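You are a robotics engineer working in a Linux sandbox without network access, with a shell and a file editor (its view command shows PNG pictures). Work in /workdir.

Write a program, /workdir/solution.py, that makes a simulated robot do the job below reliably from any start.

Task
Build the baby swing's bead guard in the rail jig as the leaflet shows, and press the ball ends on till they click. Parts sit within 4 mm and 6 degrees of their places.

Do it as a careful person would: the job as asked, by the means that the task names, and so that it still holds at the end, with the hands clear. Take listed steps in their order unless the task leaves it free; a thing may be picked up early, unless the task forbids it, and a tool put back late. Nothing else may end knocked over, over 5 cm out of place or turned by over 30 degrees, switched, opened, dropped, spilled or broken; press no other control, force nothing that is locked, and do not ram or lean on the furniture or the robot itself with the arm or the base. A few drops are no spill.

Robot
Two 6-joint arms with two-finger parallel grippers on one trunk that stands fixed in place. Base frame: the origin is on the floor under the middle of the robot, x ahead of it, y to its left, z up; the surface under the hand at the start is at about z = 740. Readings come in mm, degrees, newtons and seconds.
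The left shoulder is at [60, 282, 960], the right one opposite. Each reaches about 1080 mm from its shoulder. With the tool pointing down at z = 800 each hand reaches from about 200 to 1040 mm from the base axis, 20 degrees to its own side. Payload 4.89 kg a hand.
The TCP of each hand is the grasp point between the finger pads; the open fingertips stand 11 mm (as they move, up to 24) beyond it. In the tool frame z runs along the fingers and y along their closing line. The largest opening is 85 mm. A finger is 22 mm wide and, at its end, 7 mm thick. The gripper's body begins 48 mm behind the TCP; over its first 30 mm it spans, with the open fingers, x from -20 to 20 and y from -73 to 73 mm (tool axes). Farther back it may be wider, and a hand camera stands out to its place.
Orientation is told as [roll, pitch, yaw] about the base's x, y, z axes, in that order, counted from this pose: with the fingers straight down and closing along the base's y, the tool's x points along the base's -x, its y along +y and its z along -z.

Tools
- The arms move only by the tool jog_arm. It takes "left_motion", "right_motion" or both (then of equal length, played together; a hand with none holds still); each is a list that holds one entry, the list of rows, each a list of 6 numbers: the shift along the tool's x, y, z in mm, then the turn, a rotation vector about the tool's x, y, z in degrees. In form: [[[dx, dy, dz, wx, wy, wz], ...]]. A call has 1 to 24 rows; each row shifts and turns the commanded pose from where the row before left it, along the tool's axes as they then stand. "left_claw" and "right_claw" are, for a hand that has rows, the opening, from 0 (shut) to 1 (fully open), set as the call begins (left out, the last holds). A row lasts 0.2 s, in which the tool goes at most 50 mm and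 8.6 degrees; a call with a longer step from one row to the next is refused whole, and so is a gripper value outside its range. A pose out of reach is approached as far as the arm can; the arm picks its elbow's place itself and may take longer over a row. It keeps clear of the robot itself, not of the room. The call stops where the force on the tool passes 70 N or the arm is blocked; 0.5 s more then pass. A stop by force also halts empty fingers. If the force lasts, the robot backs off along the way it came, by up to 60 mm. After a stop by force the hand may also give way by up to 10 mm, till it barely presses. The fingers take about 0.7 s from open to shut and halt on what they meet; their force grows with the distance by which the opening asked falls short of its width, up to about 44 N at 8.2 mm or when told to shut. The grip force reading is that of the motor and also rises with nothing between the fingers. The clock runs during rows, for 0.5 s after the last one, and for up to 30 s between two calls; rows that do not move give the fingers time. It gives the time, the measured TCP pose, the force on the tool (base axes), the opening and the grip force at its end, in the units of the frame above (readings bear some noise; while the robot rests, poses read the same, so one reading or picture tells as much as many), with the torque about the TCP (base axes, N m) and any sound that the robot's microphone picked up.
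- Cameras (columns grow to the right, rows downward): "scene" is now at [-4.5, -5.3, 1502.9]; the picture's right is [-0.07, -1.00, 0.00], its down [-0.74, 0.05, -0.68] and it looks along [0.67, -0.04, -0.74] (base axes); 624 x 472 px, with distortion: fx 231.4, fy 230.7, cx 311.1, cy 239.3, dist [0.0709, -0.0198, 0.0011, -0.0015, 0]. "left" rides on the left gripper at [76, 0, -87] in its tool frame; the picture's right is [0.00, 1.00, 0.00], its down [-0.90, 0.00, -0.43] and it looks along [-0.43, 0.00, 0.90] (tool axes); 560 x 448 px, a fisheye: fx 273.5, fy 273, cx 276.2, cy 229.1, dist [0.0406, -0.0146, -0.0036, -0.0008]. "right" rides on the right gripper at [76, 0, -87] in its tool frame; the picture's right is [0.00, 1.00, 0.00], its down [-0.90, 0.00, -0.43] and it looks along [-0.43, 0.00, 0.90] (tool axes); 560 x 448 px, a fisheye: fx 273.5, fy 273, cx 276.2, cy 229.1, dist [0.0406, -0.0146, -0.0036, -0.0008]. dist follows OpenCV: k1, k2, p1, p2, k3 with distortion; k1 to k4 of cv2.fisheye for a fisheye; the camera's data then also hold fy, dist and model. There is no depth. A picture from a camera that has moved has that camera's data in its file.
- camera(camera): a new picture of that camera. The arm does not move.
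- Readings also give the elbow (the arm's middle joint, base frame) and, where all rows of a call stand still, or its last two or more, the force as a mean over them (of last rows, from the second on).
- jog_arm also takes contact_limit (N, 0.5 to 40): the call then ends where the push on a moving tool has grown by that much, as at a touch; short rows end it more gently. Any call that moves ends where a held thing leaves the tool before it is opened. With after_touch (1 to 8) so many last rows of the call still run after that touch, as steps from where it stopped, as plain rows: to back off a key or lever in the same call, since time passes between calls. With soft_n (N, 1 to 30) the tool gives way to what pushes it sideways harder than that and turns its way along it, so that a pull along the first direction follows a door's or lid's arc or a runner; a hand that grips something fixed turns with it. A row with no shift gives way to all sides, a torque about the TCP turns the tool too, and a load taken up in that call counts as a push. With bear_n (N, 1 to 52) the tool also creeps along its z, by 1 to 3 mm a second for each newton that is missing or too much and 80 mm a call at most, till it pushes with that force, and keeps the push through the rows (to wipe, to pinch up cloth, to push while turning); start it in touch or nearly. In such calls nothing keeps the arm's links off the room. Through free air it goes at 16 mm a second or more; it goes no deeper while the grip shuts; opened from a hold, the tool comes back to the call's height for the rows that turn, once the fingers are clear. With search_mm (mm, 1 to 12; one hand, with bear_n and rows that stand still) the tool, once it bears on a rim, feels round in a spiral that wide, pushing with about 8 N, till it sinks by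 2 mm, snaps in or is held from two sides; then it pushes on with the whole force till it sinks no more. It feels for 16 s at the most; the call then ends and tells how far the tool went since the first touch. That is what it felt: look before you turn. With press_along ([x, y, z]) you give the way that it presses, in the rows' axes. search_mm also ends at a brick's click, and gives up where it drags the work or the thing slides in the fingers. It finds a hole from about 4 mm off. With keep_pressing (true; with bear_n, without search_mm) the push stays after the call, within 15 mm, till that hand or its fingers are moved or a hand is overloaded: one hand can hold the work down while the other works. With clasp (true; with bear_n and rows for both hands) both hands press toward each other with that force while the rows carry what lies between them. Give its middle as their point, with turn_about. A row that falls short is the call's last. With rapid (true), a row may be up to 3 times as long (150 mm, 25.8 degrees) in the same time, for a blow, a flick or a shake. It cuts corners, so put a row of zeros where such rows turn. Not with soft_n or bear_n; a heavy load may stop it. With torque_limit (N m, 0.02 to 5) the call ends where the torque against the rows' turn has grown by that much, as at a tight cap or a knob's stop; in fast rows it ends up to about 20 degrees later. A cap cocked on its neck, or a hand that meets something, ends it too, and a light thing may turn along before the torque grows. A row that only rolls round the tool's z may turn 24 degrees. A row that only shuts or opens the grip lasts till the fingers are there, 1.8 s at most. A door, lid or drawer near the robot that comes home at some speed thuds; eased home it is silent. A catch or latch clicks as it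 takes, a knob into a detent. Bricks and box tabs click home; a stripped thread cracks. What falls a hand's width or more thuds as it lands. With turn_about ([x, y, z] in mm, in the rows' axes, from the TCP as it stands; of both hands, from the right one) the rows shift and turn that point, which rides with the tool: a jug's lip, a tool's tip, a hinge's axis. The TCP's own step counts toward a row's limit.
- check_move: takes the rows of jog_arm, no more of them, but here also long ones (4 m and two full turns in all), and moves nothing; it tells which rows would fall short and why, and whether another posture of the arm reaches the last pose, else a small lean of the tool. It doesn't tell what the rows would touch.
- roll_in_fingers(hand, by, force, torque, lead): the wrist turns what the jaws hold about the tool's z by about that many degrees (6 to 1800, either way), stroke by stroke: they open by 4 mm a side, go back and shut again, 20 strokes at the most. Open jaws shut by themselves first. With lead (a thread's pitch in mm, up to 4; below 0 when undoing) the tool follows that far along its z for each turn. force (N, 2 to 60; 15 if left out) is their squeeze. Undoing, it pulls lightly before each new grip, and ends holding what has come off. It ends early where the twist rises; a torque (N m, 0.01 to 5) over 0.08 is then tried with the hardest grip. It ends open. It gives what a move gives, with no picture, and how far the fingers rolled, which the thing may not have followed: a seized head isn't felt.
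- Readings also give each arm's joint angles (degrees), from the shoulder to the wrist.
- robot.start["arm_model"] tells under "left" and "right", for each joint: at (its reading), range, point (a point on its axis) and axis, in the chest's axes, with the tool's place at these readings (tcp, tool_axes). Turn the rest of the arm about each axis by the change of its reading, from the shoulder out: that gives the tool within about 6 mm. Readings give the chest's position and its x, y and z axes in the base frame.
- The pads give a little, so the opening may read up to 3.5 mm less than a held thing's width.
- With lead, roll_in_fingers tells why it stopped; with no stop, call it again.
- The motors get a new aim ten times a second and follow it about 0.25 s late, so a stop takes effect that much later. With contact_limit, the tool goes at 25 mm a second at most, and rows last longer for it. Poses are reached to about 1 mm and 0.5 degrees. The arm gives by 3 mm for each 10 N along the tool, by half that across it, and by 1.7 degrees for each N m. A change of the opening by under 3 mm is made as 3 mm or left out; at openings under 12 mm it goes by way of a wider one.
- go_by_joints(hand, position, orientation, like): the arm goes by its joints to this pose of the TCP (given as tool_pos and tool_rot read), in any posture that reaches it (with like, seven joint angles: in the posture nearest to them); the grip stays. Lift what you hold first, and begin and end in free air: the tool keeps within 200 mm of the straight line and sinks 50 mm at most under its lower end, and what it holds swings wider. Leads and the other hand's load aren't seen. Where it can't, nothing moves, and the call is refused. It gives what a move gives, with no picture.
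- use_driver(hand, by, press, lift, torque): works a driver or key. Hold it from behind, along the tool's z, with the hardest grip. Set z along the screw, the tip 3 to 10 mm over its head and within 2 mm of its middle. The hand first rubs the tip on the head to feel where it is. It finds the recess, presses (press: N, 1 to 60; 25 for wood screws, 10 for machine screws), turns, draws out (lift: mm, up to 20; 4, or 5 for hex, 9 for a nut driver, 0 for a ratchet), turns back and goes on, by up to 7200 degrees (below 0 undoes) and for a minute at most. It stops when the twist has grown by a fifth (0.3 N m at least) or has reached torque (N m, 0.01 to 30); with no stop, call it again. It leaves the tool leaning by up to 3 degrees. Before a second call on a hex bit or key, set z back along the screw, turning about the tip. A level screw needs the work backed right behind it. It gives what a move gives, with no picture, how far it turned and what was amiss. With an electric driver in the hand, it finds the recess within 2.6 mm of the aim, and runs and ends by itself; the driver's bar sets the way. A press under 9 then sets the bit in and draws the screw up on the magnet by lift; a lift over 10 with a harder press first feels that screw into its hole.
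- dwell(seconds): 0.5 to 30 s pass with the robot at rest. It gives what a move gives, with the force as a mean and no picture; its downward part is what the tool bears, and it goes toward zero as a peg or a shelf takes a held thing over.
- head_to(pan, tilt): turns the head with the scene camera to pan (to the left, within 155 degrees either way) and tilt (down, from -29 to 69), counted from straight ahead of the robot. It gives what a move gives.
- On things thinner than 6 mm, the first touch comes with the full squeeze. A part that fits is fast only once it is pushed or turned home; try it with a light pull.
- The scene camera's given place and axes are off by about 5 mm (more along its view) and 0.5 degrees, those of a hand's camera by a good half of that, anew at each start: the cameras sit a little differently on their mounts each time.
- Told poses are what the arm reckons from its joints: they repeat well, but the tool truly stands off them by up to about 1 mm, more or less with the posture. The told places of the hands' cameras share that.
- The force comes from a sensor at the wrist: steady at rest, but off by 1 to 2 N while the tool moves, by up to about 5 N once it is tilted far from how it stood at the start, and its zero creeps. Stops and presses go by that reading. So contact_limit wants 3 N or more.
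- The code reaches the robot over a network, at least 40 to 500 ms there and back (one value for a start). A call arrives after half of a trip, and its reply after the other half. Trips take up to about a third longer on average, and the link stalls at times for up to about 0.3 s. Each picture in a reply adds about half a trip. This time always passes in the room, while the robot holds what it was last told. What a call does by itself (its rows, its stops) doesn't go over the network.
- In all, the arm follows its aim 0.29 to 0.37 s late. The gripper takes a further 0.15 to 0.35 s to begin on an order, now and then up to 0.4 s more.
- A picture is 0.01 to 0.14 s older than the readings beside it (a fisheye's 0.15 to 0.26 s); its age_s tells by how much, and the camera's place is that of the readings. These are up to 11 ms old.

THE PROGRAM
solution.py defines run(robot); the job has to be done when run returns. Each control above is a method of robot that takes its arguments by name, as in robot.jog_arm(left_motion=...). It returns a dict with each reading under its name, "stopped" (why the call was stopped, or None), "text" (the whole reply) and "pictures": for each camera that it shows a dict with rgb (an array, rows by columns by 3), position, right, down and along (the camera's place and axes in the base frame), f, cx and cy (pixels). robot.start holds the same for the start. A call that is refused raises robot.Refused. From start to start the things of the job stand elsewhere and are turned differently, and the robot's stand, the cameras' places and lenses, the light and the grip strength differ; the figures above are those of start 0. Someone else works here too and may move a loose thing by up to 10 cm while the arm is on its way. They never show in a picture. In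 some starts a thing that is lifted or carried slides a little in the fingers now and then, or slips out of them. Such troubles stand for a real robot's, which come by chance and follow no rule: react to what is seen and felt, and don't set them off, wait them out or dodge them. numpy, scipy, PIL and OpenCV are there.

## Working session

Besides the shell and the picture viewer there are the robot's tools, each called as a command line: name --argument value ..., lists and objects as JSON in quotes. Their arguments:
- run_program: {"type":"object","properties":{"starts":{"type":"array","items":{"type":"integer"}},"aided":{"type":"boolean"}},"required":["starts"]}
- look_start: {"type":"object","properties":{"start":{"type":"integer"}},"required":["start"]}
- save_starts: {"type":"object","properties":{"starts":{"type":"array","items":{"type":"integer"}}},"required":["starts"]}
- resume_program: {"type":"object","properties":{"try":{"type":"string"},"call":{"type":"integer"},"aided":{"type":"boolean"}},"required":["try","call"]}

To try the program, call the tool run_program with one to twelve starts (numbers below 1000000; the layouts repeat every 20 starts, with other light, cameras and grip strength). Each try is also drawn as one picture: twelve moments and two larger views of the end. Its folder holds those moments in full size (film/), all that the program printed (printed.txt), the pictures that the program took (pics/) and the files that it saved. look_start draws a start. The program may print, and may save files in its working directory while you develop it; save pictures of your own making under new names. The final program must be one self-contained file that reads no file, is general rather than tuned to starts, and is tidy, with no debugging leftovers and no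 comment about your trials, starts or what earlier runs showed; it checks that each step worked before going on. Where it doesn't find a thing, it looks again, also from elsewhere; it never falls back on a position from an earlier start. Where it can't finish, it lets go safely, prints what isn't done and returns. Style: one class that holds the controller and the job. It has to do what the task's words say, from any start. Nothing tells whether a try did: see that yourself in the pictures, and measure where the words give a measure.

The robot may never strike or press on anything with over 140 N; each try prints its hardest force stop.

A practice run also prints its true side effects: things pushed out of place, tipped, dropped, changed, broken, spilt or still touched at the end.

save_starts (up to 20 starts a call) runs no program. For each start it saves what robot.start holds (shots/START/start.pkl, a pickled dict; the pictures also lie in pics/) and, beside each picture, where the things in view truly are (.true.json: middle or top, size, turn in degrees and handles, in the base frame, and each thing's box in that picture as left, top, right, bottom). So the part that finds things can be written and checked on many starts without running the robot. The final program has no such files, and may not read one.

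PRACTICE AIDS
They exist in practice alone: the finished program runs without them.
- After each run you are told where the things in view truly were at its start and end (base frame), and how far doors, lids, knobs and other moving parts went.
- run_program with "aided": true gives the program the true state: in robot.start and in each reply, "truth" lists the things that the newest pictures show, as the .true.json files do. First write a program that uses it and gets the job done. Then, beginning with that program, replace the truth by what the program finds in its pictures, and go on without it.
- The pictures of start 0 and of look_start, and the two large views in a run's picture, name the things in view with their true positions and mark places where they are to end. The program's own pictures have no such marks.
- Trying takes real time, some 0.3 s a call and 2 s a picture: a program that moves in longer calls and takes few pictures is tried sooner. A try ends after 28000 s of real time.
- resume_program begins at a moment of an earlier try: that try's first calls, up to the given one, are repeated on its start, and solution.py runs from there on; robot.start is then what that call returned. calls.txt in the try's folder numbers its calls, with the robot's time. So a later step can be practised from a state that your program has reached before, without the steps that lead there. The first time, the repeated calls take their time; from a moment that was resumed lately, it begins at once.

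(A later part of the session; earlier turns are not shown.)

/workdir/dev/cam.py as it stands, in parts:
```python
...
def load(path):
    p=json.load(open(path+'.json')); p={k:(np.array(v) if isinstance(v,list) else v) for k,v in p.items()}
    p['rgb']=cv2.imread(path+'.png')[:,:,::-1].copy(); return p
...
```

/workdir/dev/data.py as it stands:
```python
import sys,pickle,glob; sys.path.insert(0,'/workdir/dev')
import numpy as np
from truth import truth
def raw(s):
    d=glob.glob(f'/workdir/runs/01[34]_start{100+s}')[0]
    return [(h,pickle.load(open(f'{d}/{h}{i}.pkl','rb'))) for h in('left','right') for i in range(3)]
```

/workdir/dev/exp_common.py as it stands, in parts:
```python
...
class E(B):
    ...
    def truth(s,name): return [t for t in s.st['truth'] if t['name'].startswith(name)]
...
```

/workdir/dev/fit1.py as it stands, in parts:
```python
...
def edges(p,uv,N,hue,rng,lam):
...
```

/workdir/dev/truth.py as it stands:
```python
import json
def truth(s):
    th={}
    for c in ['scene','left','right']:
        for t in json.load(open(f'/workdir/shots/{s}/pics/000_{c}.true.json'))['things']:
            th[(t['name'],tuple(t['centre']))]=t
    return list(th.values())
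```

View /workdir/v.png

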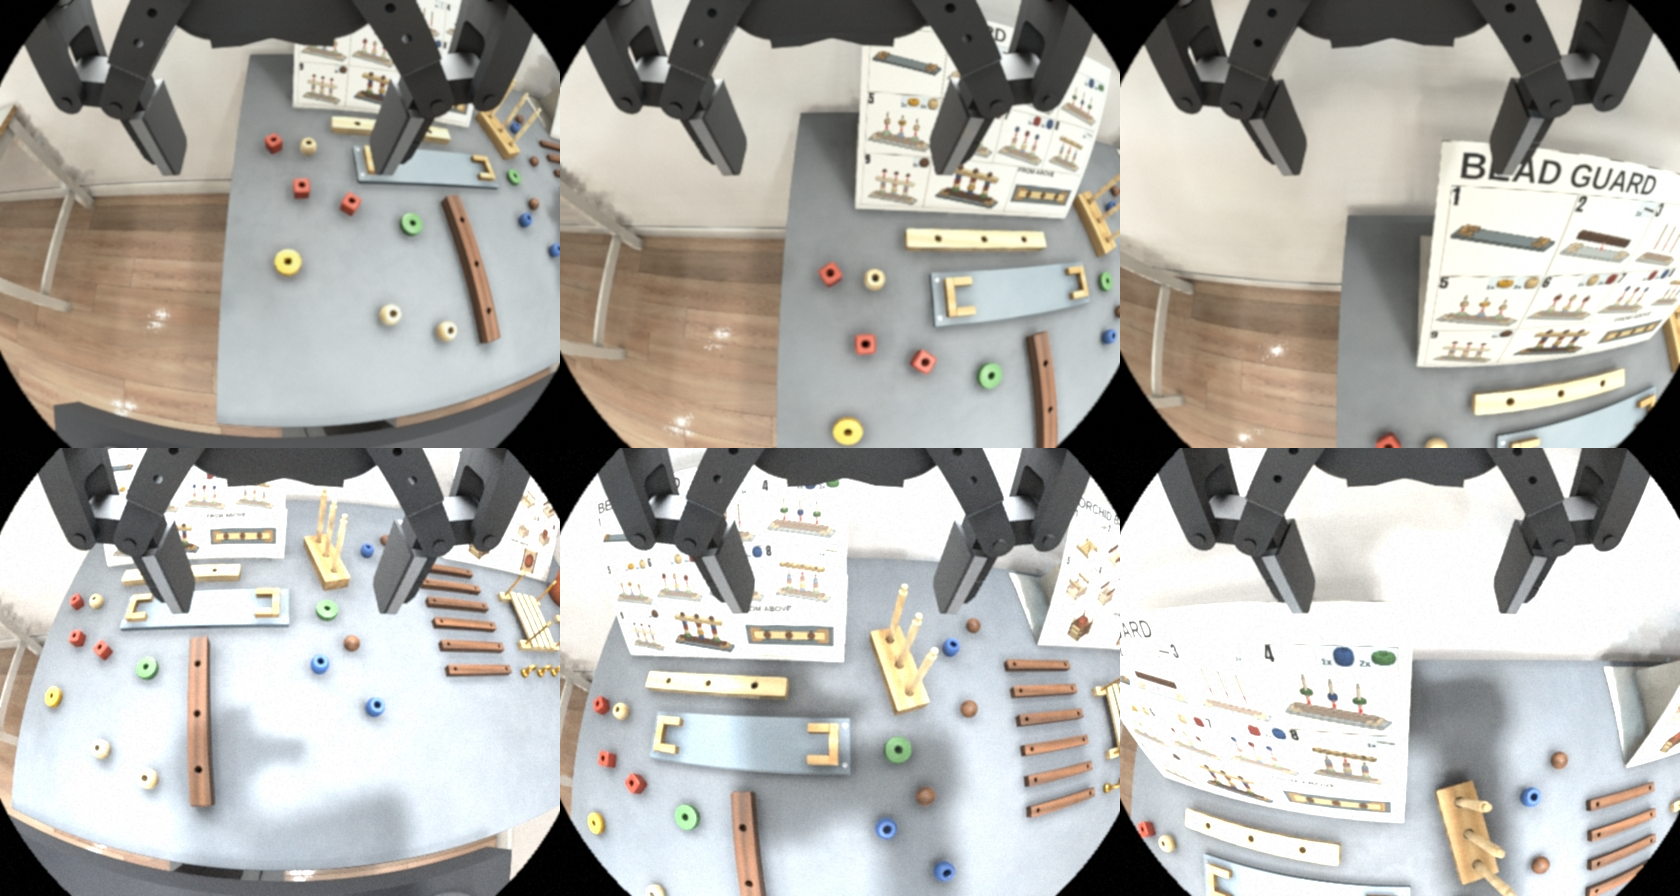

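```bash
cd /workdir; cat > dev/p1.py <<'EOF'
"""Builds the baby swing's bead guard in the rail jig, guided by the hand cameras and by touch."""
from types import SimpleNamespace

import cv2
import numpy as np
from scipy.optimize import least_squares
from scipy.spatial.transform import Rotation

# ---------------------------------------------------------------- geometry (mm, degrees)

TABLE = 740.0
UP = np.array([0.0, 0.0, 1.0])
TOOL_AT_REST = np.diag([-1.0, 1.0, -1.0])


def vec(*values):
    return np.array(values, float)


def turn(rotvec):
    return Rotation.from_rotvec(rotvec, degrees=True).as_matrix()


def about_z(angle):
    return turn([0, 0, angle])


def tool_axes(rpy):
    return Rotation.from_euler("xyz", rpy, degrees=True).as_matrix() @ TOOL_AT_REST


def heading(direction):
    return float(np.degrees(np.arctan2(direction[1], direction[0])))


def wrap(angle, period=360.0):
    return (angle + period / 2) % period - period / 2


def unit(v):
    return v / (np.linalg.norm(v, axis=-1, keepdims=True) + 1e-12)


def at_height(point, z):
    return vec(point[0], point[1], z)


def apart(a, b):
    """The level distance between two points."""
    return float(np.hypot(a[0] - b[0], a[1] - b[1]))


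def revolve(profile, sides=40):
    angles = np.arange(sides) * 2 * np.pi / sides
    return np.array([[r * np.cos(a), r * np.sin(a), z] for r, z in profile for a in angles])


def barrel(r_mid, r_end, height):
    return revolve([(r_mid - (r_mid - r_end) * s * s, s * height / 2) for s in np.linspace(-1, 1, 9)])


def dome(radius, lowest, step, sides):
    return revolve([(radius * np.cos(a), radius * np.sin(a)) for a in np.radians(range(lowest, 91, step))], sides)


def box(xs, ys, zs):
    return np.array([[x, y, z] for x in xs for y in ys for z in zs], float)


def rounded_box(size, radius):
    corners, ball = box(*[(radius - s / 2, s / 2 - radius) for s in size]), dome(radius, -90, 30, 12)
    return np.unique(np.round([c + p for c in corners for p in ball if (c * p).min() > -1e-6], 4), axis=0)


def finger_reach(gap):
    """How far the fingertips stand beyond the TCP at this opening."""
    return 11.0 + 57.0 * (np.sqrt(1 - ((gap / 2 - 5) / 57.0) ** 2) - 0.753)


# ---------------------------------------------------------------- the parts

def kind(colour, width, middle, period, solids):
    """colour: hue and usual strength; middle: its height over the table; period: of its symmetry (0: round)."""
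    return SimpleNamespace(hue=colour[0], strength=colour[1], width=width, middle=middle, period=period, solids=solids)


def jig_pockets():
    blocks = []
    for end in (-1, 1):
        blocks.append(box((end * 131.2, end * 142.8), (-27.8, 27.8), (-7, 6.4)))
        blocks += [box((end * 101.2, end * 131.2), (s * 16.2, s * 27.8), (-7, 6.4)) for s in (-1, 1)]
    return blocks


PALE, DARK = (71, 0.2), (51, 0.3)
DISC, BARREL = barrel(19.4, 18, 15.8), barrel(14.4, 11, 26)
SHAFT, PEG = revolve([(5, -73.5), (5, 62.5)], 20), revolve([(3.5, 62.5), (3.5, 73.5)], 20)
KINDS = {
    "green disc": kind((139, 0.25), 39, 8, 0, [DISC]),
    "yellow disc": kind((82, 0.5), 39, 8, 0, [DISC]),
    "blue barrel": kind((-119, 0.35), 29, 13, 0, [BARREL]),
    "plain barrel": kind(PALE, 29, 13, 0, [BARREL]),
    "red cube": kind((38, 0.6), 26, 13, 90, [rounded_box((25.7, 25.7, 25.7), 3)]),
    "ball": kind(DARK, 28, 10.5, 0, [dome(13.9, -50, 7, 40)]),
    "dark rail": kind(DARK, 30, 13, 180, [rounded_box((259.4, 29.7, 25.8), 1.5)]),
    "pale rail": kind(PALE, 30, 10, 180, [rounded_box((259.4, 29.7, 19.8), 1.5)]),
    "spindle": kind(PALE, 10, 81.5, 0, [SHAFT, PEG]),
    "jig": kind(PALE, 56, 19, 180, jig_pockets()),
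    "stand": kind(PALE, 50, 14, 180, [box((-67.4, 67.4), (-25, 25), (-14, 13.5))]),
}


def thing(name, centre, axes=None):
    return SimpleNamespace(name=name, centre=np.array(centre, float), axes=np.eye(3) if axes is None else axes)


def placed(item):
    return [solid @ item.axes.T + item.centre for solid in KINDS[item.name].solids]


def yaw_of(item):
    return heading(item.axes[:, 0])


# ---------------------------------------------------------------- pictures

def project(view, points):
    """Pixels of points in a hand camera's fisheye picture."""
    x, y, z = np.moveaxis((np.asarray(points, float) - view.origin) @ view.axes, -1, 0)
    k, r = view.dist, np.hypot(x, y) + 1e-9
    t = np.arctan2(r, z)
    t2 = np.minimum(t * t, 1.7)
    s = t * (1 + t2 * (k[0] + t2 * (k[1] + t2 * (k[2] + t2 * k[3])))) / r
    return np.stack([x * s, y * s], -1) * view.focal + view.middle


def sample(image, uv, mode=cv2.INTER_LINEAR):
    grid = np.asarray(uv, np.float32)
    grid = grid if grid.ndim == 3 else grid.reshape(1, -1, 2)
    out = cv2.remap(image, grid[..., 0], grid[..., 1], mode)
    return out if np.ndim(uv) == 3 else out[0]


def in_sight(view, uv):
    return sample(view.open, uv, cv2.INTER_NEAREST) > 0


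def make_view(picture, gap, tcp, tool):
    view = SimpleNamespace(dist=picture["dist"], focal=vec(picture["f"], picture["fy"]),
                           middle=vec(picture["cx"], picture["cy"]), tcp=tcp, tool=tool)
    view.told = (np.array(picture["position"], float), np.stack([picture[k] for k in ("right", "down", "along")], 1))
    view.origin, view.axes = view.told
    rgb = np.asarray(picture["rgb"], np.float32)
    view.open = clear_of_gripper(view, rgb.shape[:2], gap)
    opponents = np.float32([[1, -1, 0], [0.5, 0.5, -1], [1 / 3, 1 / 3, 1 / 3]]).T
    view.colour = rgb @ opponents
    chroma = np.log(cv2.GaussianBlur(rgb, (0, 0), 0.7) + 10) @ opponents[:, :2]
    usable = chroma[(view.open > 0) & (rgb.max(2) < 250)][::7]
    greys = usable[np.linalg.norm(usable, axis=1) <= np.percentile(np.linalg.norm(usable, axis=1), 70)]
    view.chroma = chroma - np.median(greys, 0)
    view.trust = view.open * np.float32(np.where(rgb.max(2) < 250, 1, 0.3))
    return view


def clear_of_gripper(view, shape, gap):
    """A mask of the pixels that show the room, not the gripper or the lens's rim."""
    rows, cols = np.indices(shape)
    mask = np.zeros(shape, np.uint8)
    mask[3:385, 3:-3] = 1
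    mask[np.hypot(cols - view.middle[0], rows - view.middle[1]) > 283] = 0
    tip = finger_reach(gap)
    for side in (-1, 1):
        pad = box((-12, 12.5), (side * (gap / 2 - 1), side * (gap / 2 + 12)), (tip - 60, tip + 2.5))
        links = box((-20, 20), (side * (gap / 2 + 2), side * 90), (tip - 60, tip - 36))
        for solid in (pad, links):
            uv = project(view, view.tcp + solid @ view.tool.T)
            cv2.fillConvexPoly(mask, cv2.convexHull(np.round(uv).astype(np.int32)), 0)
    return mask


def correct(view, mount):
    """Apply a camera's mounting error (shift in mm, turn in degrees, in its own axes)."""
    origin, axes = view.told
    view.origin, view.axes = origin + axes @ mount[:3], axes @ turn(mount[3:])
    return view


def tint(chroma, name):
    """How well colours match a kind of part, from 0 to 1."""
    part = KINDS[name]
    along, across = np.moveaxis(chroma @ np.float32(about_z(part.hue)[:2, :2]), -1, 0)
    return np.clip(along / part.strength, 0, 1) * np.exp(-(across / (0.045 + 0.13 * np.abs(along))) ** 2)


def outline(view, solids, spacing=2.5):
    """Points along the outline of a union of convex solids, their pixels and the outward normals there."""
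    ahead = unit(np.vstack(solids).mean(0) - view.origin)
    across = unit(np.cross(ahead, [0.3, 0.1, 0.2]))
    plane = np.stack([across, np.cross(ahead, across)], 1) * view.focal[0]
    flats = [(s - view.origin) @ plane / np.maximum((s - view.origin) @ ahead, 5)[:, None] for s in solids]
    hulls = [cv2.convexHull(f.astype(np.float32), returnPoints=False).ravel() for f in flats]
    points, tangents = [], []
    for i, (solid, flat, hull) in enumerate(zip(solids, flats, hulls)):
        start, end = hull, np.roll(hull, -1)
        lengths = np.linalg.norm(flat[end] - flat[start], axis=1)
        run = np.r_[0, np.cumsum(lengths)]
        count = min(int(run[-1] / spacing) + 8, 400)
        along = (np.arange(count) + 0.5) * run[-1] / count
        edge = np.searchsorted(run, along) - 1
        share = ((along - run[edge]) / lengths[edge])[:, None]
        a, b = start[edge], end[edge]
        spot, keep = flat[a] + share * (flat[b] - flat[a]), np.ones(count, bool)
        for j, (other, ring) in enumerate(zip(flats, hulls)):
            if j != i:
                side = unit(np.roll(other[ring], -1, 0) - other[ring])
                offset = spot[:, None] - other[ring]
                keep &= (offset[..., 0] * side[:, 1] - offset[..., 1] * side[:, 0]).max(1) > 1.5
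        points.append((solid[a] + share * (solid[b] - solid[a]))[keep])
        tangents.append(unit(solid[b] - solid[a])[keep])
    points, tangents = np.vstack(points), np.vstack(tangents)
    uv = project(view, points)
    step = unit(project(view, points + 0.1 * tangents) - uv)
    return points, uv, np.stack([step[:, 1], -step[:, 0]], 1)


def find_edges(view, uv, normals, hue, reach):
    """Along each normal, the offset at which the thing's colour ends, and how sharply it does."""
    t = np.arange(-reach - 0.75, reach + 0.76, 0.25)
    line = uv[:, None] + t[None, :, None] * normals[:, None]
    sideways = 0.7 * normals[:, None, ::-1] * [-1, 1]
    profile = sum(sample(view.colour, line + s * sideways, cv2.INTER_CUBIC) for s in (-1, 0, 1)) / 3
    fall, t = profile[:, :-6] - profile[:, 6:], t[3:-3]
    score = fall[..., :2] @ about_z(hue)[:2, 0] + 0.2 * np.abs(fall[..., 2])
    rows = np.arange(len(uv))
    best = np.clip((score * (1 - 0.3 * (t / reach) ** 2)).argmax(1), 1, len(t) - 2)
    a, b, c = score[rows, best - 1], score[rows, best], score[rows, best + 1]
    return t[best] + 0.25 * np.clip(0.5 * (a - c) / np.minimum(a - 2 * b + c, -1e-6), -1, 1), b


def fit(views, guess, slack, frame=np.eye(3), reaches=(6, 4, 2.5, 2, 2), pivot=None):
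    """Move a thing till its outline lies on the pictures' edges.

    slack: how far it may be off along and about the axes of frame (0 holds it).
    In the result, seen is the share of the outline in sight, support the share of that which met
    an edge, and match how well the colour inside the outline suits the thing."""
    item, hue = thing(guess.name, guess.centre, guess.axes), KINDS[guess.name].hue
    slack, total = np.array(slack, float), np.zeros(6)
    arm = np.zeros(3) if pivot is None else (pivot - guess.centre) @ guess.axes
    for reach in reaches:
        rows, offsets, strengths, colours, count = [], [], [], [], 0
        hinge = item.centre + item.axes @ arm
        for view in views:
            points, uv, normals = outline(view, placed(item))
            count += len(uv)
            keep = in_sight(view, uv)
            if keep.sum() < 4:
                continue
            points, uv, normals = points[keep], uv[keep], normals[keep]
            offset, strength = find_edges(view, uv, normals, hue, reach)
            pull = np.stack([((project(view, points + 0.1 * e) - uv) * normals).sum(1) * 10 for e in np.eye(3)], 1)
            rows.append(np.c_[pull @ frame, np.radians(np.cross(points - hinge, pull) @ frame)] * slack)
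            offsets.append(offset)
            strengths.append(strength)
            colours.append(sample(view.chroma, uv - normals * 3 * np.linalg.norm(pull, axis=1, keepdims=True)))
        if not rows:
            item.support = item.seen = item.match = 0.0
            return item
        rows, offsets, strengths = np.vstack(rows), np.concatenate(offsets), np.concatenate(strengths)
        step, sharp = np.zeros(6), np.clip(strengths / 8, 0.01, 1) ** 2
        for _ in range(8):
            weight = sharp / (1 + ((offsets - rows @ step) / (reach / 5)) ** 2)
            normal = rows.T @ (rows * weight[:, None]) + np.eye(6)
            step = np.linalg.solve(normal, rows.T @ (weight * offsets) - total)
        total += step
        move = step * slack
        item.axes = turn(frame @ move[3:]) @ item.axes
        item.centre = hinge + frame @ move[:3] - item.axes @ arm
        item.support = float(np.mean((np.abs(offsets - rows @ step) < 0.8) & (strengths > 3.5)))
        item.seen = len(offsets) / count
        item.match = float(np.mean(tint(np.vstack(colours), item.name)))
    return item


# ---------------------------------------------------------------- finding things on the table

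CELL = 3.0


def template(name, yaw):
    """A top view of a kind of part that rewards its colour inside its outline and punishes it just outside."""
    solids = [s[:, :2] / CELL for s in placed(thing(name, (0, 0, 0), about_z(yaw)))]
    half = int(np.abs(np.vstack(solids)).max()) + 7
    inside = np.zeros((2 * half + 1, 2 * half + 1), np.uint8)
    for solid in solids:
        cv2.fillConvexPoly(inside, cv2.convexHull(np.int32(np.round((solid + half) * 16))), 1, shift=4)
    distance = cv2.distanceTransform(1 - inside, cv2.DIST_L2, 3)
    margin = (distance > 1.5) & (distance < 5)
    return np.float32(inside / inside.sum() - margin / margin.sum())


def scan(views, name, middle, span, count):
    """The likeliest places of a kind of part within span of middle, judged by colour alone."""
    part, steps = KINDS[name], np.arange(-span, span, CELL)
    grid = np.dstack([*np.meshgrid(middle[0] + steps, middle[1] + steps), np.full((len(steps),) * 2, TABLE + part.middle)])
    total, weights = 0.0, 1e-3
    for view in views:
        uv = project(view, grid)
        weight = sample(view.trust, uv) * unit(view.origin - grid)[..., 2] ** 6
        total, weights = total + weight * tint(sample(view.chroma, uv), name), weights + weight
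    yaws = np.arange(0, part.period or 1, 15 if part.period == 90 else 4)
    scores = np.array([cv2.filter2D(np.float32(total / weights), -1, template(name, yaw)) for yaw in yaws])
    best = scores.max(0)
    peaks = np.argwhere((best == cv2.dilate(best, np.ones((13, 13)))) & (best > 0.12))
    peaks = sorted(map(tuple, peaks), key=lambda peak: -best[peak])[:count]
    return [(thing(name, grid[peak], about_z(yaws[scores[:, peak[0], peak[1]].argmax()])), best[peak]) for peak in peaks]


def best_views(views, item, count=2):
    def merit(view):
        return in_sight(view, outline(view, placed(item), 10)[1]).mean() ** 2 * unit(view.origin - item.centre)[2]
    return sorted(views, key=merit, reverse=True)[:count]


def level_slack(name, shift):
    return [shift, shift, 0, 0, 0, {0: 0, 90: 15, 180: 3}[KINDS[name].period]]


def find(views, name, middle, span, count):
    """Parts of one kind that stand on the table, the surest first."""
    found = []
    for guess, score in scan(views, name, middle, span, count + 4):
        fits = [fit([view], guess, level_slack(name, 5)) for view in best_views(views, guess)]
        item = max(fits, key=lambda f: f.support * f.seen)
        item.quality = item.support * item.seen * np.sqrt(score * item.match)
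        item.score = score
        found.append(item)
    return sorted(found, key=lambda item: -item.quality)
EOF
cat > dev/det.py <<'EOF'
import sys,time; sys.path.insert(0,'/workdir/dev')
from data import *; from p1 import *
def views(s): return [make_view(d['pic'],d['st'][h+'_finger_gap'],np.array(d['st'][h+'_tool_pos']),tool_axes(d['st'][h+'_tool_rot'])) for h,d in raw(s)]
N={'green disc':2,'yellow disc':1,'blue barrel':3,'plain barrel':3,'red cube':3,'ball':3,'dark rail':1,'pale rail':1,'jig':1,'stand':1}
if __name__=='__main__':
    out={}
    for s in range(20):
        V=views(s); T=truth(s); t0=time.time(); line=[]; out[s]={}
        for k,n in N.items():
            F=find(V,k,(650,0),560,n); out[s][k]=F
            tr=[t for t in T if t['name'].startswith(k.split()[0])]
            bad=[f for f in F[:n] if tr and min(apart(f.centre,t['centre']) for t in tr)>12]
            line.append('%s %.2f/%.2f%s'%(k[:3],F[n-1].quality if len(F)>=n else 0,F[n].quality if len(F)>n else 0,'!!' if bad else ''))
        print(s,' '.join(line),'%.0fs'%(time.time()-t0))
    pickle.dump(out,open('dev/det.pkl','wb'))
EOF
python dev/det.py
```

```text
0 gre 0.70/0.00 yel 0.85/0.07 blu 0.75/0.00 pla 0.61/0.29 red 0.86/0.18 bal 0.67/0.36 dar 0.66/0.14 pal 0.30/0.14 jig 0.65/0.12 sta 0.56/0.21 3s
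1 gre 0.87/0.26 yel 0.78/0.11 blu 0.80/0.33 pla 0.82/0.35 red 0.87/0.11 bal 0.86/0.34 dar 0.79/0.26 pal 0.85/0.11 jig 0.72/0.16 sta 0.56/0.19 3s
2 gre 0.89/0.05 yel 0.67/0.12 blu 0.86/0.31 pla 0.69/0.35 red 0.90/0.14 bal 0.84/0.40 dar 0.85/0.21 pal 0.41/0.33 jig 0.73/0.15 sta 0.71/0.18 3s
3 gre 0.55/0.01 yel 0.74/0.15 blu 0.74/0.53 pla 0.76/0.49 red 0.84/0.14 bal 0.86/0.45 dar 0.73/0.25 pal 0.81/0.16 jig 0.63/0.19 sta 0.51/0.25 3s
4 gre 0.67/0.00 yel 0.64/0.08 blu 0.88/0.00 pla 0.80/0.26 red 0.75/0.11 bal 0.85/0.42 dar 0.88/0.18 pal 0.46/0.32 jig 0.79/0.16 sta 0.68/0.18 3s
5 gre 0.87/0.00 yel 0.87/0.09 blu 0.83/0.06 pla 0.89/0.33 red 0.84/0.09 bal 0.72/0.37 dar 0.87/0.31 pal 0.80/0.33 jig 0.77/0.17 sta 0.62/0.25 3s
6 gre 0.72/0.00 yel 0.41/0.12 blu 0.86/0.08 pla 0.43/0.43!! red 0.70/0.08 bal 0.79/0.33 dar 0.84/0.19 pal 0.65/0.22 jig 0.68/0.17 sta 0.66/0.38 3s
7 gre 0.82/0.10 yel 0.84/0.08 blu 0.86/0.21 pla 0.79/0.32 red 0.77/0.07 bal 0.53/0.38 dar 0.85/0.20 pal 0.86/0.17 jig 0.68/0.21 sta 0.52/0.25 3s
8 gre 0.82/0.18 yel 0.35/0.06 blu 0.82/0.08 pla 0.37/0.22 red 0.67/0.11 bal 0.82/0.39 dar 0.80/0.25 pal 0.13/0.12!! jig 0.24/0.06 sta 0.68/0.16 3s
9 gre 0.54/0.00 yel 0.85/0.11 blu 0.85/0.00 pla 0.74/0.32 red 0.86/0.19 bal 0.72/0.38 dar 0.85/0.16 pal 0.75/0.21 jig 0.66/0.19 sta 0.64/0.27 3s
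10 gre 0.77/0.00 yel 0.90/0.07 blu 0.79/0.12 pla 0.80/0.22 red 0.84/0.09 bal 0.84/0.37 dar 0.75/0.18 pal 0.32/0.14 jig 0.67/0.13 sta 0.33/0.17 3s
11 gre 0.62/0.30 yel 0.70/0.07 blu 0.73/0.56 pla 0.84/0.25 red 0.90/0.15 bal 0.74/0.37 dar 0.91/0.30 pal 0.58/0.31 jig 0.76/0.17 sta 0.41/0.23 3s
12 gre 0.32/0.00 yel 0.65/0.09 blu 0.85/0.28 pla 0.92/0.32 red 0.79/0.17 bal 0.82/0.39 dar 0.84/0.19 pal 0.61/0.29 jig 0.71/0.24 sta 0.58/0.21 3s
13 gre 0.85/0.00 yel 0.74/0.11 blu 0.87/0.12 pla 0.72/0.30 red 0.87/0.14 bal 0.73/0.44 dar 0.88/0.15 pal 0.66/0.24 jig 0.79/0.16 sta 0.78/0.21 3s
14 gre 0.51/0.04 yel 0.88/0.07 blu 0.70/0.17 pla 0.82/0.23 red 0.67/0.16 bal 0.86/0.32 dar 0.82/0.45 pal 0.45/0.19 jig 0.71/0.10 sta 0.61/0.13 3s
15 gre 0.86/0.18 yel 0.75/0.11 blu 0.74/0.37 pla 0.75/0.42 red 0.85/0.08 bal 0.83/0.46 dar 0.61/0.14 pal 0.89/0.11 jig 0.56/0.16 sta 0.52/0.29 3s
16 gre 0.55/0.08 yel 0.73/0.10 blu 0.86/0.44 pla 0.89/0.35 red 0.87/0.20 bal 0.78/0.39 dar 0.84/0.17 pal 0.77/0.20 jig 0.69/0.22 sta 0.71/0.28 3s
17 gre 0.51/0.15 yel 0.61/0.10 blu 0.75/0.51 pla 0.85/0.32 red 0.78/0.17 bal 0.84/0.45 dar 0.74/0.12 pal 0.78/0.15 jig 0.52/0.15 sta 0.58/0.24 3s
18 gre 0.61/0.00 yel 0.77/0.12 blu 0.85/0.15 pla 0.78/0.29 red 0.79/0.18 bal 0.86/0.54 dar 0.83/0.26 pal 0.81/0.18 jig 0.71/0.17 sta 0.60/0.25 3s
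19 gre 0.80/0.13 yel 0.83/0.09 blu 0.71/0.55 pla 0.56/0.27 red 0.88/0.11 bal 0.89/0.37 dar 0.89/0.29 pal 0.36/0.14 jig 0.74/0.14 sta 0.63/0.19 3s
```

```bash
cd /workdir; cat > dev/showdet.py <<'EOF'
import sys; sys.path.insert(0,'/workdir/dev')
from det import *
out=pickle.load(open('dev/det.pkl','rb'))
s=int(sys.argv[1]); V=views(s); ims=[]
for v,(h,d) in zip(V,raw(s)):
    im=d['pic']['rgb'][::-1,::-1].copy()
    for k,F in out[s].items():
        for i,f in enumerate(F):
            if i>=N[k] and f.quality<.25: continue
            uv=outline(v,placed(f))[1]; uv=np.array([559,447])-uv
            for p in uv[::2]: cv2.circle(im,tuple(p.round().astype(int)),0,(0,255,255) if i<N[k] else (255,0,255))
            cv2.putText(im,'%s%.2f'%(k[:3],f.quality),tuple((uv.mean(0)+[8,-8]).astype(int)),0,.35,(0,0,0) if i<N[k] else (255,0,255))
    ims.append(im)
cv2.imwrite('v.png',np.vstack([np.hstack(ims[:3]),np.hstack(ims[3:])])[:,:,::-1])
EOF
python dev/showdet.py 8; python - <<'EOF'
import sys; sys.path.insert(0,'/workdir/dev')
from det import *
out=pickle.load(open('dev/det.pkl','rb'))
for s in range(20):
    J=out[s]['jig'][0]; A=about_z(wrap(yaw_of(J)-90,180))
    for k,F in out[s].items():
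        for i,f in enumerate(F):
            if (i>=N[k] and f.quality>.4) or (i<N[k] and f.quality<.45): print(s,k,'TP' if i<N[k] else 'fp',((f.centre-J.centre)@A)[:2].round(),'q %.2f sup %.2f seen %.2f match %.2f score %.2f'%(f.quality,f.support,f.seen,f.match,f.score))
EOF
```

```text
0 pale rail TP [111. -40.] q 0.30 sup 0.89 seen 1.00 match 0.35 score 0.34
2 ball fp [ 126. -452.] q 0.40 sup 0.55 seen 1.00 match 0.87 score 0.61
2 pale rail TP [ 89. -71.] q 0.41 sup 0.67 seen 1.00 match 0.67 score 0.56
3 blue barrel fp [ 436. -227.] q 0.53 sup 0.67 seen 1.00 match 0.96 score 0.66
3 plain barrel fp [ 98. 147.] q 0.49 sup 0.65 seen 1.00 match 0.95 score 0.61
3 ball fp [  19. -440.] q 0.45 sup 0.61 seen 1.00 match 0.81 score 0.69
4 ball fp [-157. -316.] q 0.42 sup 0.54 seen 1.00 match 1.00 score 0.61
6 yellow disc TP [-243.  267.] q 0.41 sup 1.00 seen 1.00 match 0.51 score 0.32
6 plain barrel TP [ 197. -642.] q 0.43 sup 0.61 seen 1.00 match 0.79 score 0.64
6 plain barrel fp [-150.   82.] q 0.43 sup 0.88 seen 1.00 match 0.45 score 0.52
8 yellow disc TP [-169.   10.] q 0.35 sup 0.97 seen 1.00 match 0.31 score 0.41
8 plain barrel TP [ 34. 229.] q 0.41 sup 1.00 seen 1.00 match 0.29 score 0.57
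8 plain barrel TP [-172.  140.] q 0.37 sup 0.97 seen 1.00 match 0.29 score 0.49
8 pale rail TP [-428. -377.] q 0.13 sup 0.51 seen 0.91 match 0.33 score 0.24
8 jig TP [0. 0.] q 0.24 sup 0.88 seen 1.00 match 0.16 score 0.45
10 pale rail TP [118.  21.] q 0.32 sup 1.00 seen 1.00 match 0.30 score 0.34
10 stand TP [  83. -206.] q 0.33 sup 0.86 seen 1.00 match 0.28 score 0.52
11 blue barrel fp [ 510. -175.] q 0.56 sup 0.64 seen 1.00 match 0.92 score 0.81
11 stand TP [  54. -207.] q 0.41 sup 0.60 seen 0.92 match 0.76 score 0.71
12 green disc TP [ 106. -241.] q 0.32 sup 0.68 seen 1.00 match 0.42 score 0.52
13 ball fp [-352. -168.] q 0.44 sup 0.54 seen 1.00 match 1.00 score 0.66
14 dark rail fp [-122. -102.] q 0.45 sup 0.70 seen 1.00 match 0.72 score 0.57
15 plain barrel fp [ 76. -27.] q 0.42 sup 0.55 seen 1.00 match 0.99 score 0.60
15 ball fp [ -27. -447.] q 0.46 sup 0.64 seen 1.00 match 0.89 score 0.58
16 blue barrel fp [422.  37.] q 0.44 sup 0.79 seen 1.00 match 0.90 score 0.35
17 blue barrel fp [ 454. -122.] q 0.51 sup 0.67 seen 1.00 match 0.97 score 0.59
17 ball fp [-218.  -70.] q 0.45 sup 0.56 seen 1.00 match 0.99 score 0.67
18 ball fp [  72. -446.] q 0.54 sup 0.72 seen 1.00 match 0.94 score 0.60
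18 ball fp [-128. -447.] q 0.46 sup 0.62 seen 1.00 match 0.92 score 0.60
19 blue barrel fp [385. -57.] q 0.55 sup 0.65 seen 1.00 match 0.95 score 0.76
19 pale rail TP [86. 64.] q 0.36 sup 0.93 seen 1.00 match 0.34 score 0.44
```

View /workdir/v.png

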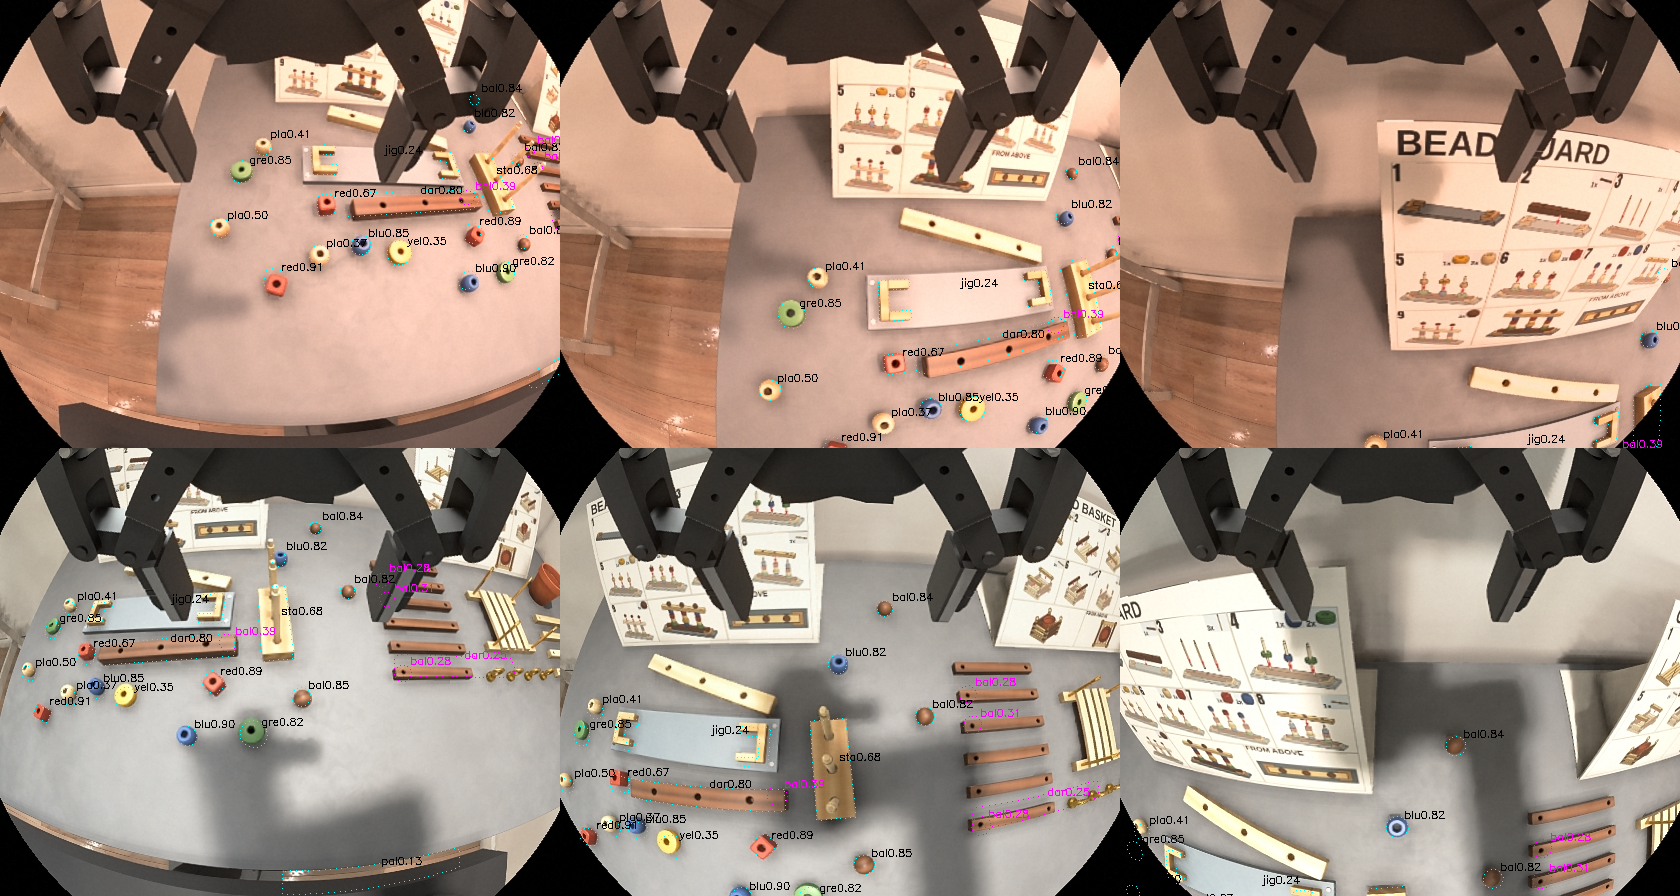

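```bash
cd /workdir; python - <<'EOF'
s=open('dev/p1.py').read()
old=s[s.index('    opponents = np.float32'):s.index('    view.trust =')]
new='''    view.colour = rgb @ OPPONENTS
    logs = np.log(cv2.GaussianBlur(rgb, (0, 0), 0.7) + 10)
    usable = logs[(view.open > 0) & (rgb.max(2) < 250)][::7]
    usable -= usable.mean(1, keepdims=True)
    white = np.median(usable, 0)
    off_white = np.linalg.norm(usable - white, axis=1)
    logs -= np.median(usable[off_white <= np.median(off_white)], 0)
    red, green, blue = np.moveaxis(logs, -1, 0)
    clipped = np.clip((rgb[..., 0] - 225) / 20, 0, 1)
    logs[..., 0] += clipped * np.maximum(green + 0.33 * (green - blue) - red, 0)   # what bright wood loses of its red
    view.chroma = logs @ OPPONENTS[:, :2]
'''
s=s.replace(old,new)
s=s.replace('def project(view','OPPONENTS = np.float32([[1, -1, 0], [0.5, 0.5, -1], [1 / 3, 1 / 3, 1 / 3]]).T\n\n\ndef project(view',1)
s=s.replace('item.quality = item.support * item.seen','item.quality = item.support ** 2 * item.seen')
s=s.replace('np.where(rgb.max(2) < 250, 1, 0.3)','np.where(rgb[..., 1] < 245, 1, 0.3)')
open('dev/p1.py','w').write(s)
EOF
python dev/det.py;  python - <<'EOF'
import sys; sys.path.insert(0,'/workdir/dev')
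from det import *
out=pickle.load(open('dev/det.pkl','rb'))
for s in range(20):
    J=out[s]['jig'][0]; A=about_z(wrap(yaw_of(J)-90,180))
    for k,F in out[s].items():
        for i,f in enumerate(F):
            if (i>=N[k] and f.quality>.3) or (i<N[k] and f.quality<.4): print(s,k,'TP' if i<N[k] else 'fp',((f.centre-J.centre)@A)[:2].round(),'q %.2f sup %.2f seen %.2f match %.2f score %.2f'%(f.quality,f.support,f.seen,f.match,f.score))
EOF
```

```text
0 gre 0.61/0.00 yel 0.84/0.03 blu 0.75/0.00 pla 0.54/0.15 red 0.83/0.14 bal 0.55/0.28 dar 0.53/0.05 pal 0.34/0.06 jig 0.61/0.04 sta 0.58/0.10 3s
1 gre 0.82/0.10 yel 0.60/0.05 blu 0.80/0.29 pla 0.84/0.28 red 0.84/0.05 bal 0.85/0.15 dar 0.71/0.14 pal 0.82/0.06 jig 0.71/0.06 sta 0.49/0.09 3s
2 gre 0.73/0.02 yel 0.64/0.06 blu 0.86/0.20 pla 0.81/0.18 red 0.88/0.07 bal 0.85/0.22 dar 0.81/0.11 pal 0.30/0.23 jig 0.69/0.08 sta 0.71/0.09 3s
3 gre 0.38/0.00 yel 0.58/0.04 blu 0.68/0.34 pla 0.81/0.32 red 0.71/0.07 bal 0.82/0.27 dar 0.63/0.15 pal 0.76/0.10 jig 0.54/0.09 sta 0.42/0.11 3s
4 gre 0.69/0.00 yel 0.65/0.03 blu 0.87/0.00 pla 0.77/0.12 red 0.69/0.05 bal 0.85/0.23 dar 0.88/0.07 pal 0.50/0.20 jig 0.78/0.06 sta 0.70/0.08 3s
5 gre 0.82/0.00 yel 0.60/0.03 blu 0.79/0.04 pla 0.88/0.20 red 0.82/0.04 bal 0.61/0.18 dar 0.84/0.15 pal 0.74/0.20 jig 0.71/0.07 sta 0.55/0.12 3s
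6 gre 0.55/0.00 yel 0.46/0.06 blu 0.85/0.02 pla 0.23/0.22!! red 0.24/0.04 bal 0.72/0.18 dar 0.78/0.09 pal 0.84/0.07 jig 0.59/0.06 sta 0.64/0.29 3s
7 gre 0.71/0.03 yel 0.68/0.04 blu 0.84/0.12 pla 0.79/0.15 red 0.71/0.05 bal 0.34/0.18 dar 0.81/0.10 pal 0.86/0.06 jig 0.66/0.10 sta 0.46/0.12 3s
8 gre 0.80/0.06 yel 0.61/0.04 blu 0.80/0.00 pla 0.72/0.17 red 0.59/0.03 bal 0.79/0.19 dar 0.76/0.13 pal 0.47/0.11 jig 0.60/0.09 sta 0.69/0.10 3s
9 gre 0.59/0.00 yel 0.76/0.05 blu 0.80/0.00 pla 0.76/0.18 red 0.84/0.16 bal 0.60/0.18 dar 0.80/0.12 pal 0.73/0.10 jig 0.60/0.05 sta 0.68/0.13 3s
10 gre 0.70/0.00 yel 0.81/0.03 blu 0.74/0.05 pla 0.81/0.10 red 0.82/0.05 bal 0.85/0.22 dar 0.66/0.09 pal 0.65/0.12 jig 0.69/0.05 sta 0.54/0.09 3s
11 gre 0.40/0.29 yel 0.66/0.02 blu 0.67/0.35 pla 0.83/0.23 red 0.88/0.10 bal 0.64/0.19 dar 0.91/0.15 pal 0.62/0.22 jig 0.74/0.07 sta 0.25/0.10 3s
12 gre 0.19/0.00 yel 0.61/0.03 blu 0.85/0.20 pla 0.92/0.16 red 0.72/0.11 bal 0.82/0.20 dar 0.83/0.08 pal 0.65/0.19 jig 0.69/0.12 sta 0.54/0.10 3s
13 gre 0.49/0.00 yel 0.60/0.05 blu 0.87/0.09 pla 0.69/0.27 red 0.81/0.08 bal 0.61/0.24 dar 0.86/0.05 pal 0.72/0.15 jig 0.77/0.07 sta 0.77/0.10 3s
14 gre 0.54/0.00 yel 0.74/0.03 blu 0.58/0.03 pla 0.83/0.16 red 0.57/0.11 bal 0.86/0.19 dar 0.82/0.32 pal 0.47/0.12 jig 0.72/0.03 sta 0.61/0.12 3s
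15 gre 0.78/0.08 yel 0.72/0.05 blu 0.74/0.21 pla 0.78/0.24 red 0.82/0.04 bal 0.82/0.18 dar 0.42/0.07 pal 0.88/0.06 jig 0.46/0.06 sta 0.45/0.13 3s
16 gre 0.42/0.04 yel 0.61/0.05 blu 0.87/0.38 pla 0.90/0.16 red 0.84/0.14 bal 0.79/0.22 dar 0.85/0.07 pal 0.73/0.08 jig 0.61/0.11 sta 0.71/0.14 3s
17 gre 0.52/0.04 yel 0.55/0.04 blu 0.77/0.34 pla 0.88/0.16 red 0.72/0.11 bal 0.82/0.25 dar 0.66/0.06 pal 0.72/0.06 jig 0.38/0.06 sta 0.45/0.11 3s
18 gre 0.43/0.00 yel 0.75/0.05 blu 0.85/0.05 pla 0.87/0.12 red 0.73/0.05 bal 0.86/0.39 dar 0.81/0.12 pal 0.76/0.08 jig 0.67/0.06 sta 0.48/0.11 3s
19 gre 0.68/0.04 yel 0.67/0.04 blu 0.69/0.35 pla 0.46/0.21 red 0.85/0.06 bal 0.89/0.27 dar 0.88/0.14 pal 0.41/0.06 jig 0.69/0.03 sta 0.61/0.09 3s
0 pale rail TP [111. -40.] q 0.34 sup 0.89 seen 1.00 match 0.41 score 0.46
2 pale rail TP [ 89. -71.] q 0.30 sup 0.67 seen 1.00 match 0.68 score 0.66
3 green disc TP [-205.  -74.] q 0.38 sup 0.70 seen 1.00 match 0.72 score 0.82
3 blue barrel fp [ 436. -227.] q 0.34 sup 0.67 seen 1.00 match 0.96 score 0.62
3 plain barrel fp [ 98. 147.] q 0.32 sup 0.65 seen 1.00 match 0.92 score 0.63
6 plain barrel TP [105. 123.] q 0.23 sup 0.55 seen 1.00 match 0.92 score 0.60
6 red cube TP [-156.  251.] q 0.25 sup 0.97 seen 1.00 match 0.10 score 0.68
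6 red cube TP [-140.  153.] q 0.24 sup 1.00 seen 1.00 match 0.08 score 0.70
7 ball TP [  21. -441.] q 0.34 sup 0.65 seen 1.00 match 0.92 score 0.70
11 blue barrel fp [ 510. -175.] q 0.35 sup 0.64 seen 1.00 match 0.87 score 0.84
11 stand TP [  54. -207.] q 0.25 sup 0.60 seen 0.92 match 0.81 score 0.68
12 green disc TP [ 106. -241.] q 0.19 sup 0.68 seen 1.00 match 0.35 score 0.48
14 dark rail fp [-122. -102.] q 0.32 sup 0.70 seen 1.00 match 0.74 score 0.57
16 blue barrel fp [422.  38.] q 0.38 sup 0.82 seen 1.00 match 0.91 score 0.34
17 blue barrel fp [ 454. -122.] q 0.34 sup 0.67 seen 1.00 match 0.97 score 0.60
17 jig TP [0. 0.] q 0.38 sup 0.72 seen 1.00 match 0.85 score 0.61
18 ball fp [  72. -446.] q 0.39 sup 0.72 seen 1.00 match 0.94 score 0.59
19 blue barrel fp [385. -57.] q 0.35 sup 0.65 seen 1.00 match 0.93 score 0.75
```

```bash
cd /workdir; python - <<'EOF'
s=open('dev/p1.py').read()
old=s[s.index('def make_view'):s.index('def clear_of_gripper')]
new='''def make_view(picture, gap, tcp, tool, white=None):
    """A picture made ready for measuring. white is the table's colour in this camera, if it is known already."""
    view = SimpleNamespace(dist=picture["dist"], focal=vec(picture["f"], picture["fy"]),
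                           middle=vec(picture["cx"], picture["cy"]), tcp=tcp, tool=tool)
    view.told = (np.array(picture["position"], float), np.stack([picture[k] for k in ("right", "down", "along")], 1))
    view.origin, view.axes = view.told
    rgb = np.asarray(picture["rgb"], np.float32)
    view.open = clear_of_gripper(view, rgb.shape[:2], gap)
    view.trust = view.open * np.float32(np.where(rgb[..., 1] < 245, 1, 0.3))
    view.colour = rgb @ OPPONENTS
    logs = np.log(cv2.GaussianBlur(rgb, (0, 0), 0.7) + 10)
    view.white = table_colour(view, logs) if white is None else white
    logs -= view.white
    red, green, blue = np.moveaxis(logs, -1, 0)
    clipped = np.clip((rgb[..., 0] - 225) / 20, 0, 1)
    logs[..., 0] += clipped * np.maximum(green + 0.33 * (green - blue) - red, 0)   # the red that bright wood loses
    view.chroma = logs @ OPPONENTS[:, :2]
    return view


def table_colour(view, logs):
    uv = project(view, box(range(350, 750, 10), range(-300, 300, 10), [TABLE]))
    colours = sample(logs, uv[in_sight(view, uv)])
    colours = colours[colours.max(1) <= np.percentile(colours.max(1), 60)]
    return np.median(colours - colours.mean(1, keepdims=True), 0)


'''
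open('dev/p1.py','w').write(s.replace(old,new))
s=open('dev/det.py').read()
s=s.replace(s.split('\n')[2],'''def mk(h,d,w=None): return make_view(d['pic'],d['st'][h+'_finger_gap'],np.array(d['st'][h+'_tool_pos']),tool_axes(d['st'][h+'_tool_rot']),w)
def views(s):
    R=raw(s); W={'left':mk(*R[1]).white,'right':mk(*R[4]).white}
    return [mk(h,d,W[h]) for h,d in R]''')
open('dev/det.py','w').write(s)
EOF
cat > dev/weak.py <<'EOF'
import sys; sys.path.insert(0,'/workdir/dev')
from det import *
out=pickle.load(open('dev/det.pkl','rb')); ims=[]
for s in range(20):
    J=out[s]['jig'][0]; A=about_z(wrap(yaw_of(J)-90,180)); V=None
    for k,F in out[s].items():
        for i,f in enumerate(F):
            if (i>=N[k] and f.quality>.33) or (i<N[k] and f.quality<.42):
                print(s,k,'TP' if i<N[k] else 'fp',((f.centre-J.centre)@A)[:2].round(),'q %.2f sup %.2f seen %.2f match %.2f score %.2f'%(f.quality,f.support,f.seen,f.match,f.score))
                V=V or views(s); v=max(best_views(V,f),key=lambda v:fit([v],f,[1,1,0,0,0,0]).support); uv=outline(v,placed(f))[1]; c=(uv.max(0)+uv.min(0))/2; r=max(np.ptp(uv,axis=0).max()*.6,22); z=140/r
                rgb=np.clip(v.colour@np.linalg.inv(OPPONENTS),0,255).astype(np.uint8)
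                im=cv2.warpAffine(rgb,np.array([[z,0,140-z*c[0]],[0,z,140-z*c[1]]]),(280,280),flags=cv2.INTER_CUBIC)
                for p in uv: cv2.circle(im,tuple(((p-c)*z+140).astype(int)),1,(255,0,255),-1)
                cv2.putText(im,'%d %s %s'%(s,k,'TP' if i<N[k] else 'fp'),(3,14),0,.5,(0,0,255)); ims.append(im)
while len(ims)%6: ims.append(ims[0]*0)
cv2.imwrite('v.png',np.vstack([np.hstack(ims[i:i+6]) for i in range(0,len(ims),6)])[:,:,::-1])
EOF
python dev/det.py | grep '!!'; python dev/weak.py
```

```text
0 pale rail TP [111. -40.] q 0.37 sup 0.89 seen 1.00 match 0.47 score 0.47
2 pale rail TP [ 89. -71.] q 0.36 sup 0.67 seen 1.00 match 0.90 score 0.71
3 green disc TP [-205.  -74.] q 0.42 sup 0.70 seen 1.00 match 0.88 score 0.82
3 blue barrel fp [ 436. -227.] q 0.36 sup 0.67 seen 1.00 match 0.95 score 0.69
3 stand TP [  36. -203.] q 0.42 sup 0.79 seen 1.00 match 0.77 score 0.58
6 plain barrel TP [-150.   82.] q 0.42 sup 0.88 seen 1.00 match 0.52 score 0.56
7 ball TP [  21. -441.] q 0.34 sup 0.65 seen 1.00 match 0.89 score 0.72
11 blue barrel fp [ 510. -175.] q 0.35 sup 0.64 seen 1.00 match 0.86 score 0.84
11 stand TP [  54. -206.] q 0.24 sup 0.59 seen 0.92 match 0.80 score 0.68
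12 green disc TP [ 106. -241.] q 0.40 sup 0.68 seen 1.00 match 0.94 score 0.79
16 blue barrel fp [422.  38.] q 0.35 sup 0.82 seen 1.00 match 0.75 score 0.35
17 blue barrel fp [ 454. -122.] q 0.34 sup 0.67 seen 1.00 match 0.91 score 0.63
17 jig TP [0. 0.] q 0.38 sup 0.72 seen 1.00 match 0.85 score 0.62
18 green disc TP [ -83. -134.] q 0.41 sup 0.70 seen 1.00 match 0.87 score 0.82
18 ball fp [  72. -446.] q 0.37 sup 0.72 seen 1.00 match 0.95 score 0.55
18 stand TP [  68. -224.] q 0.42 sup 0.84 seen 1.00 match 0.74 score 0.46
19 blue barrel fp [385. -57.] q 0.35 sup 0.65 seen 1.00 match 0.93 score 0.77
```

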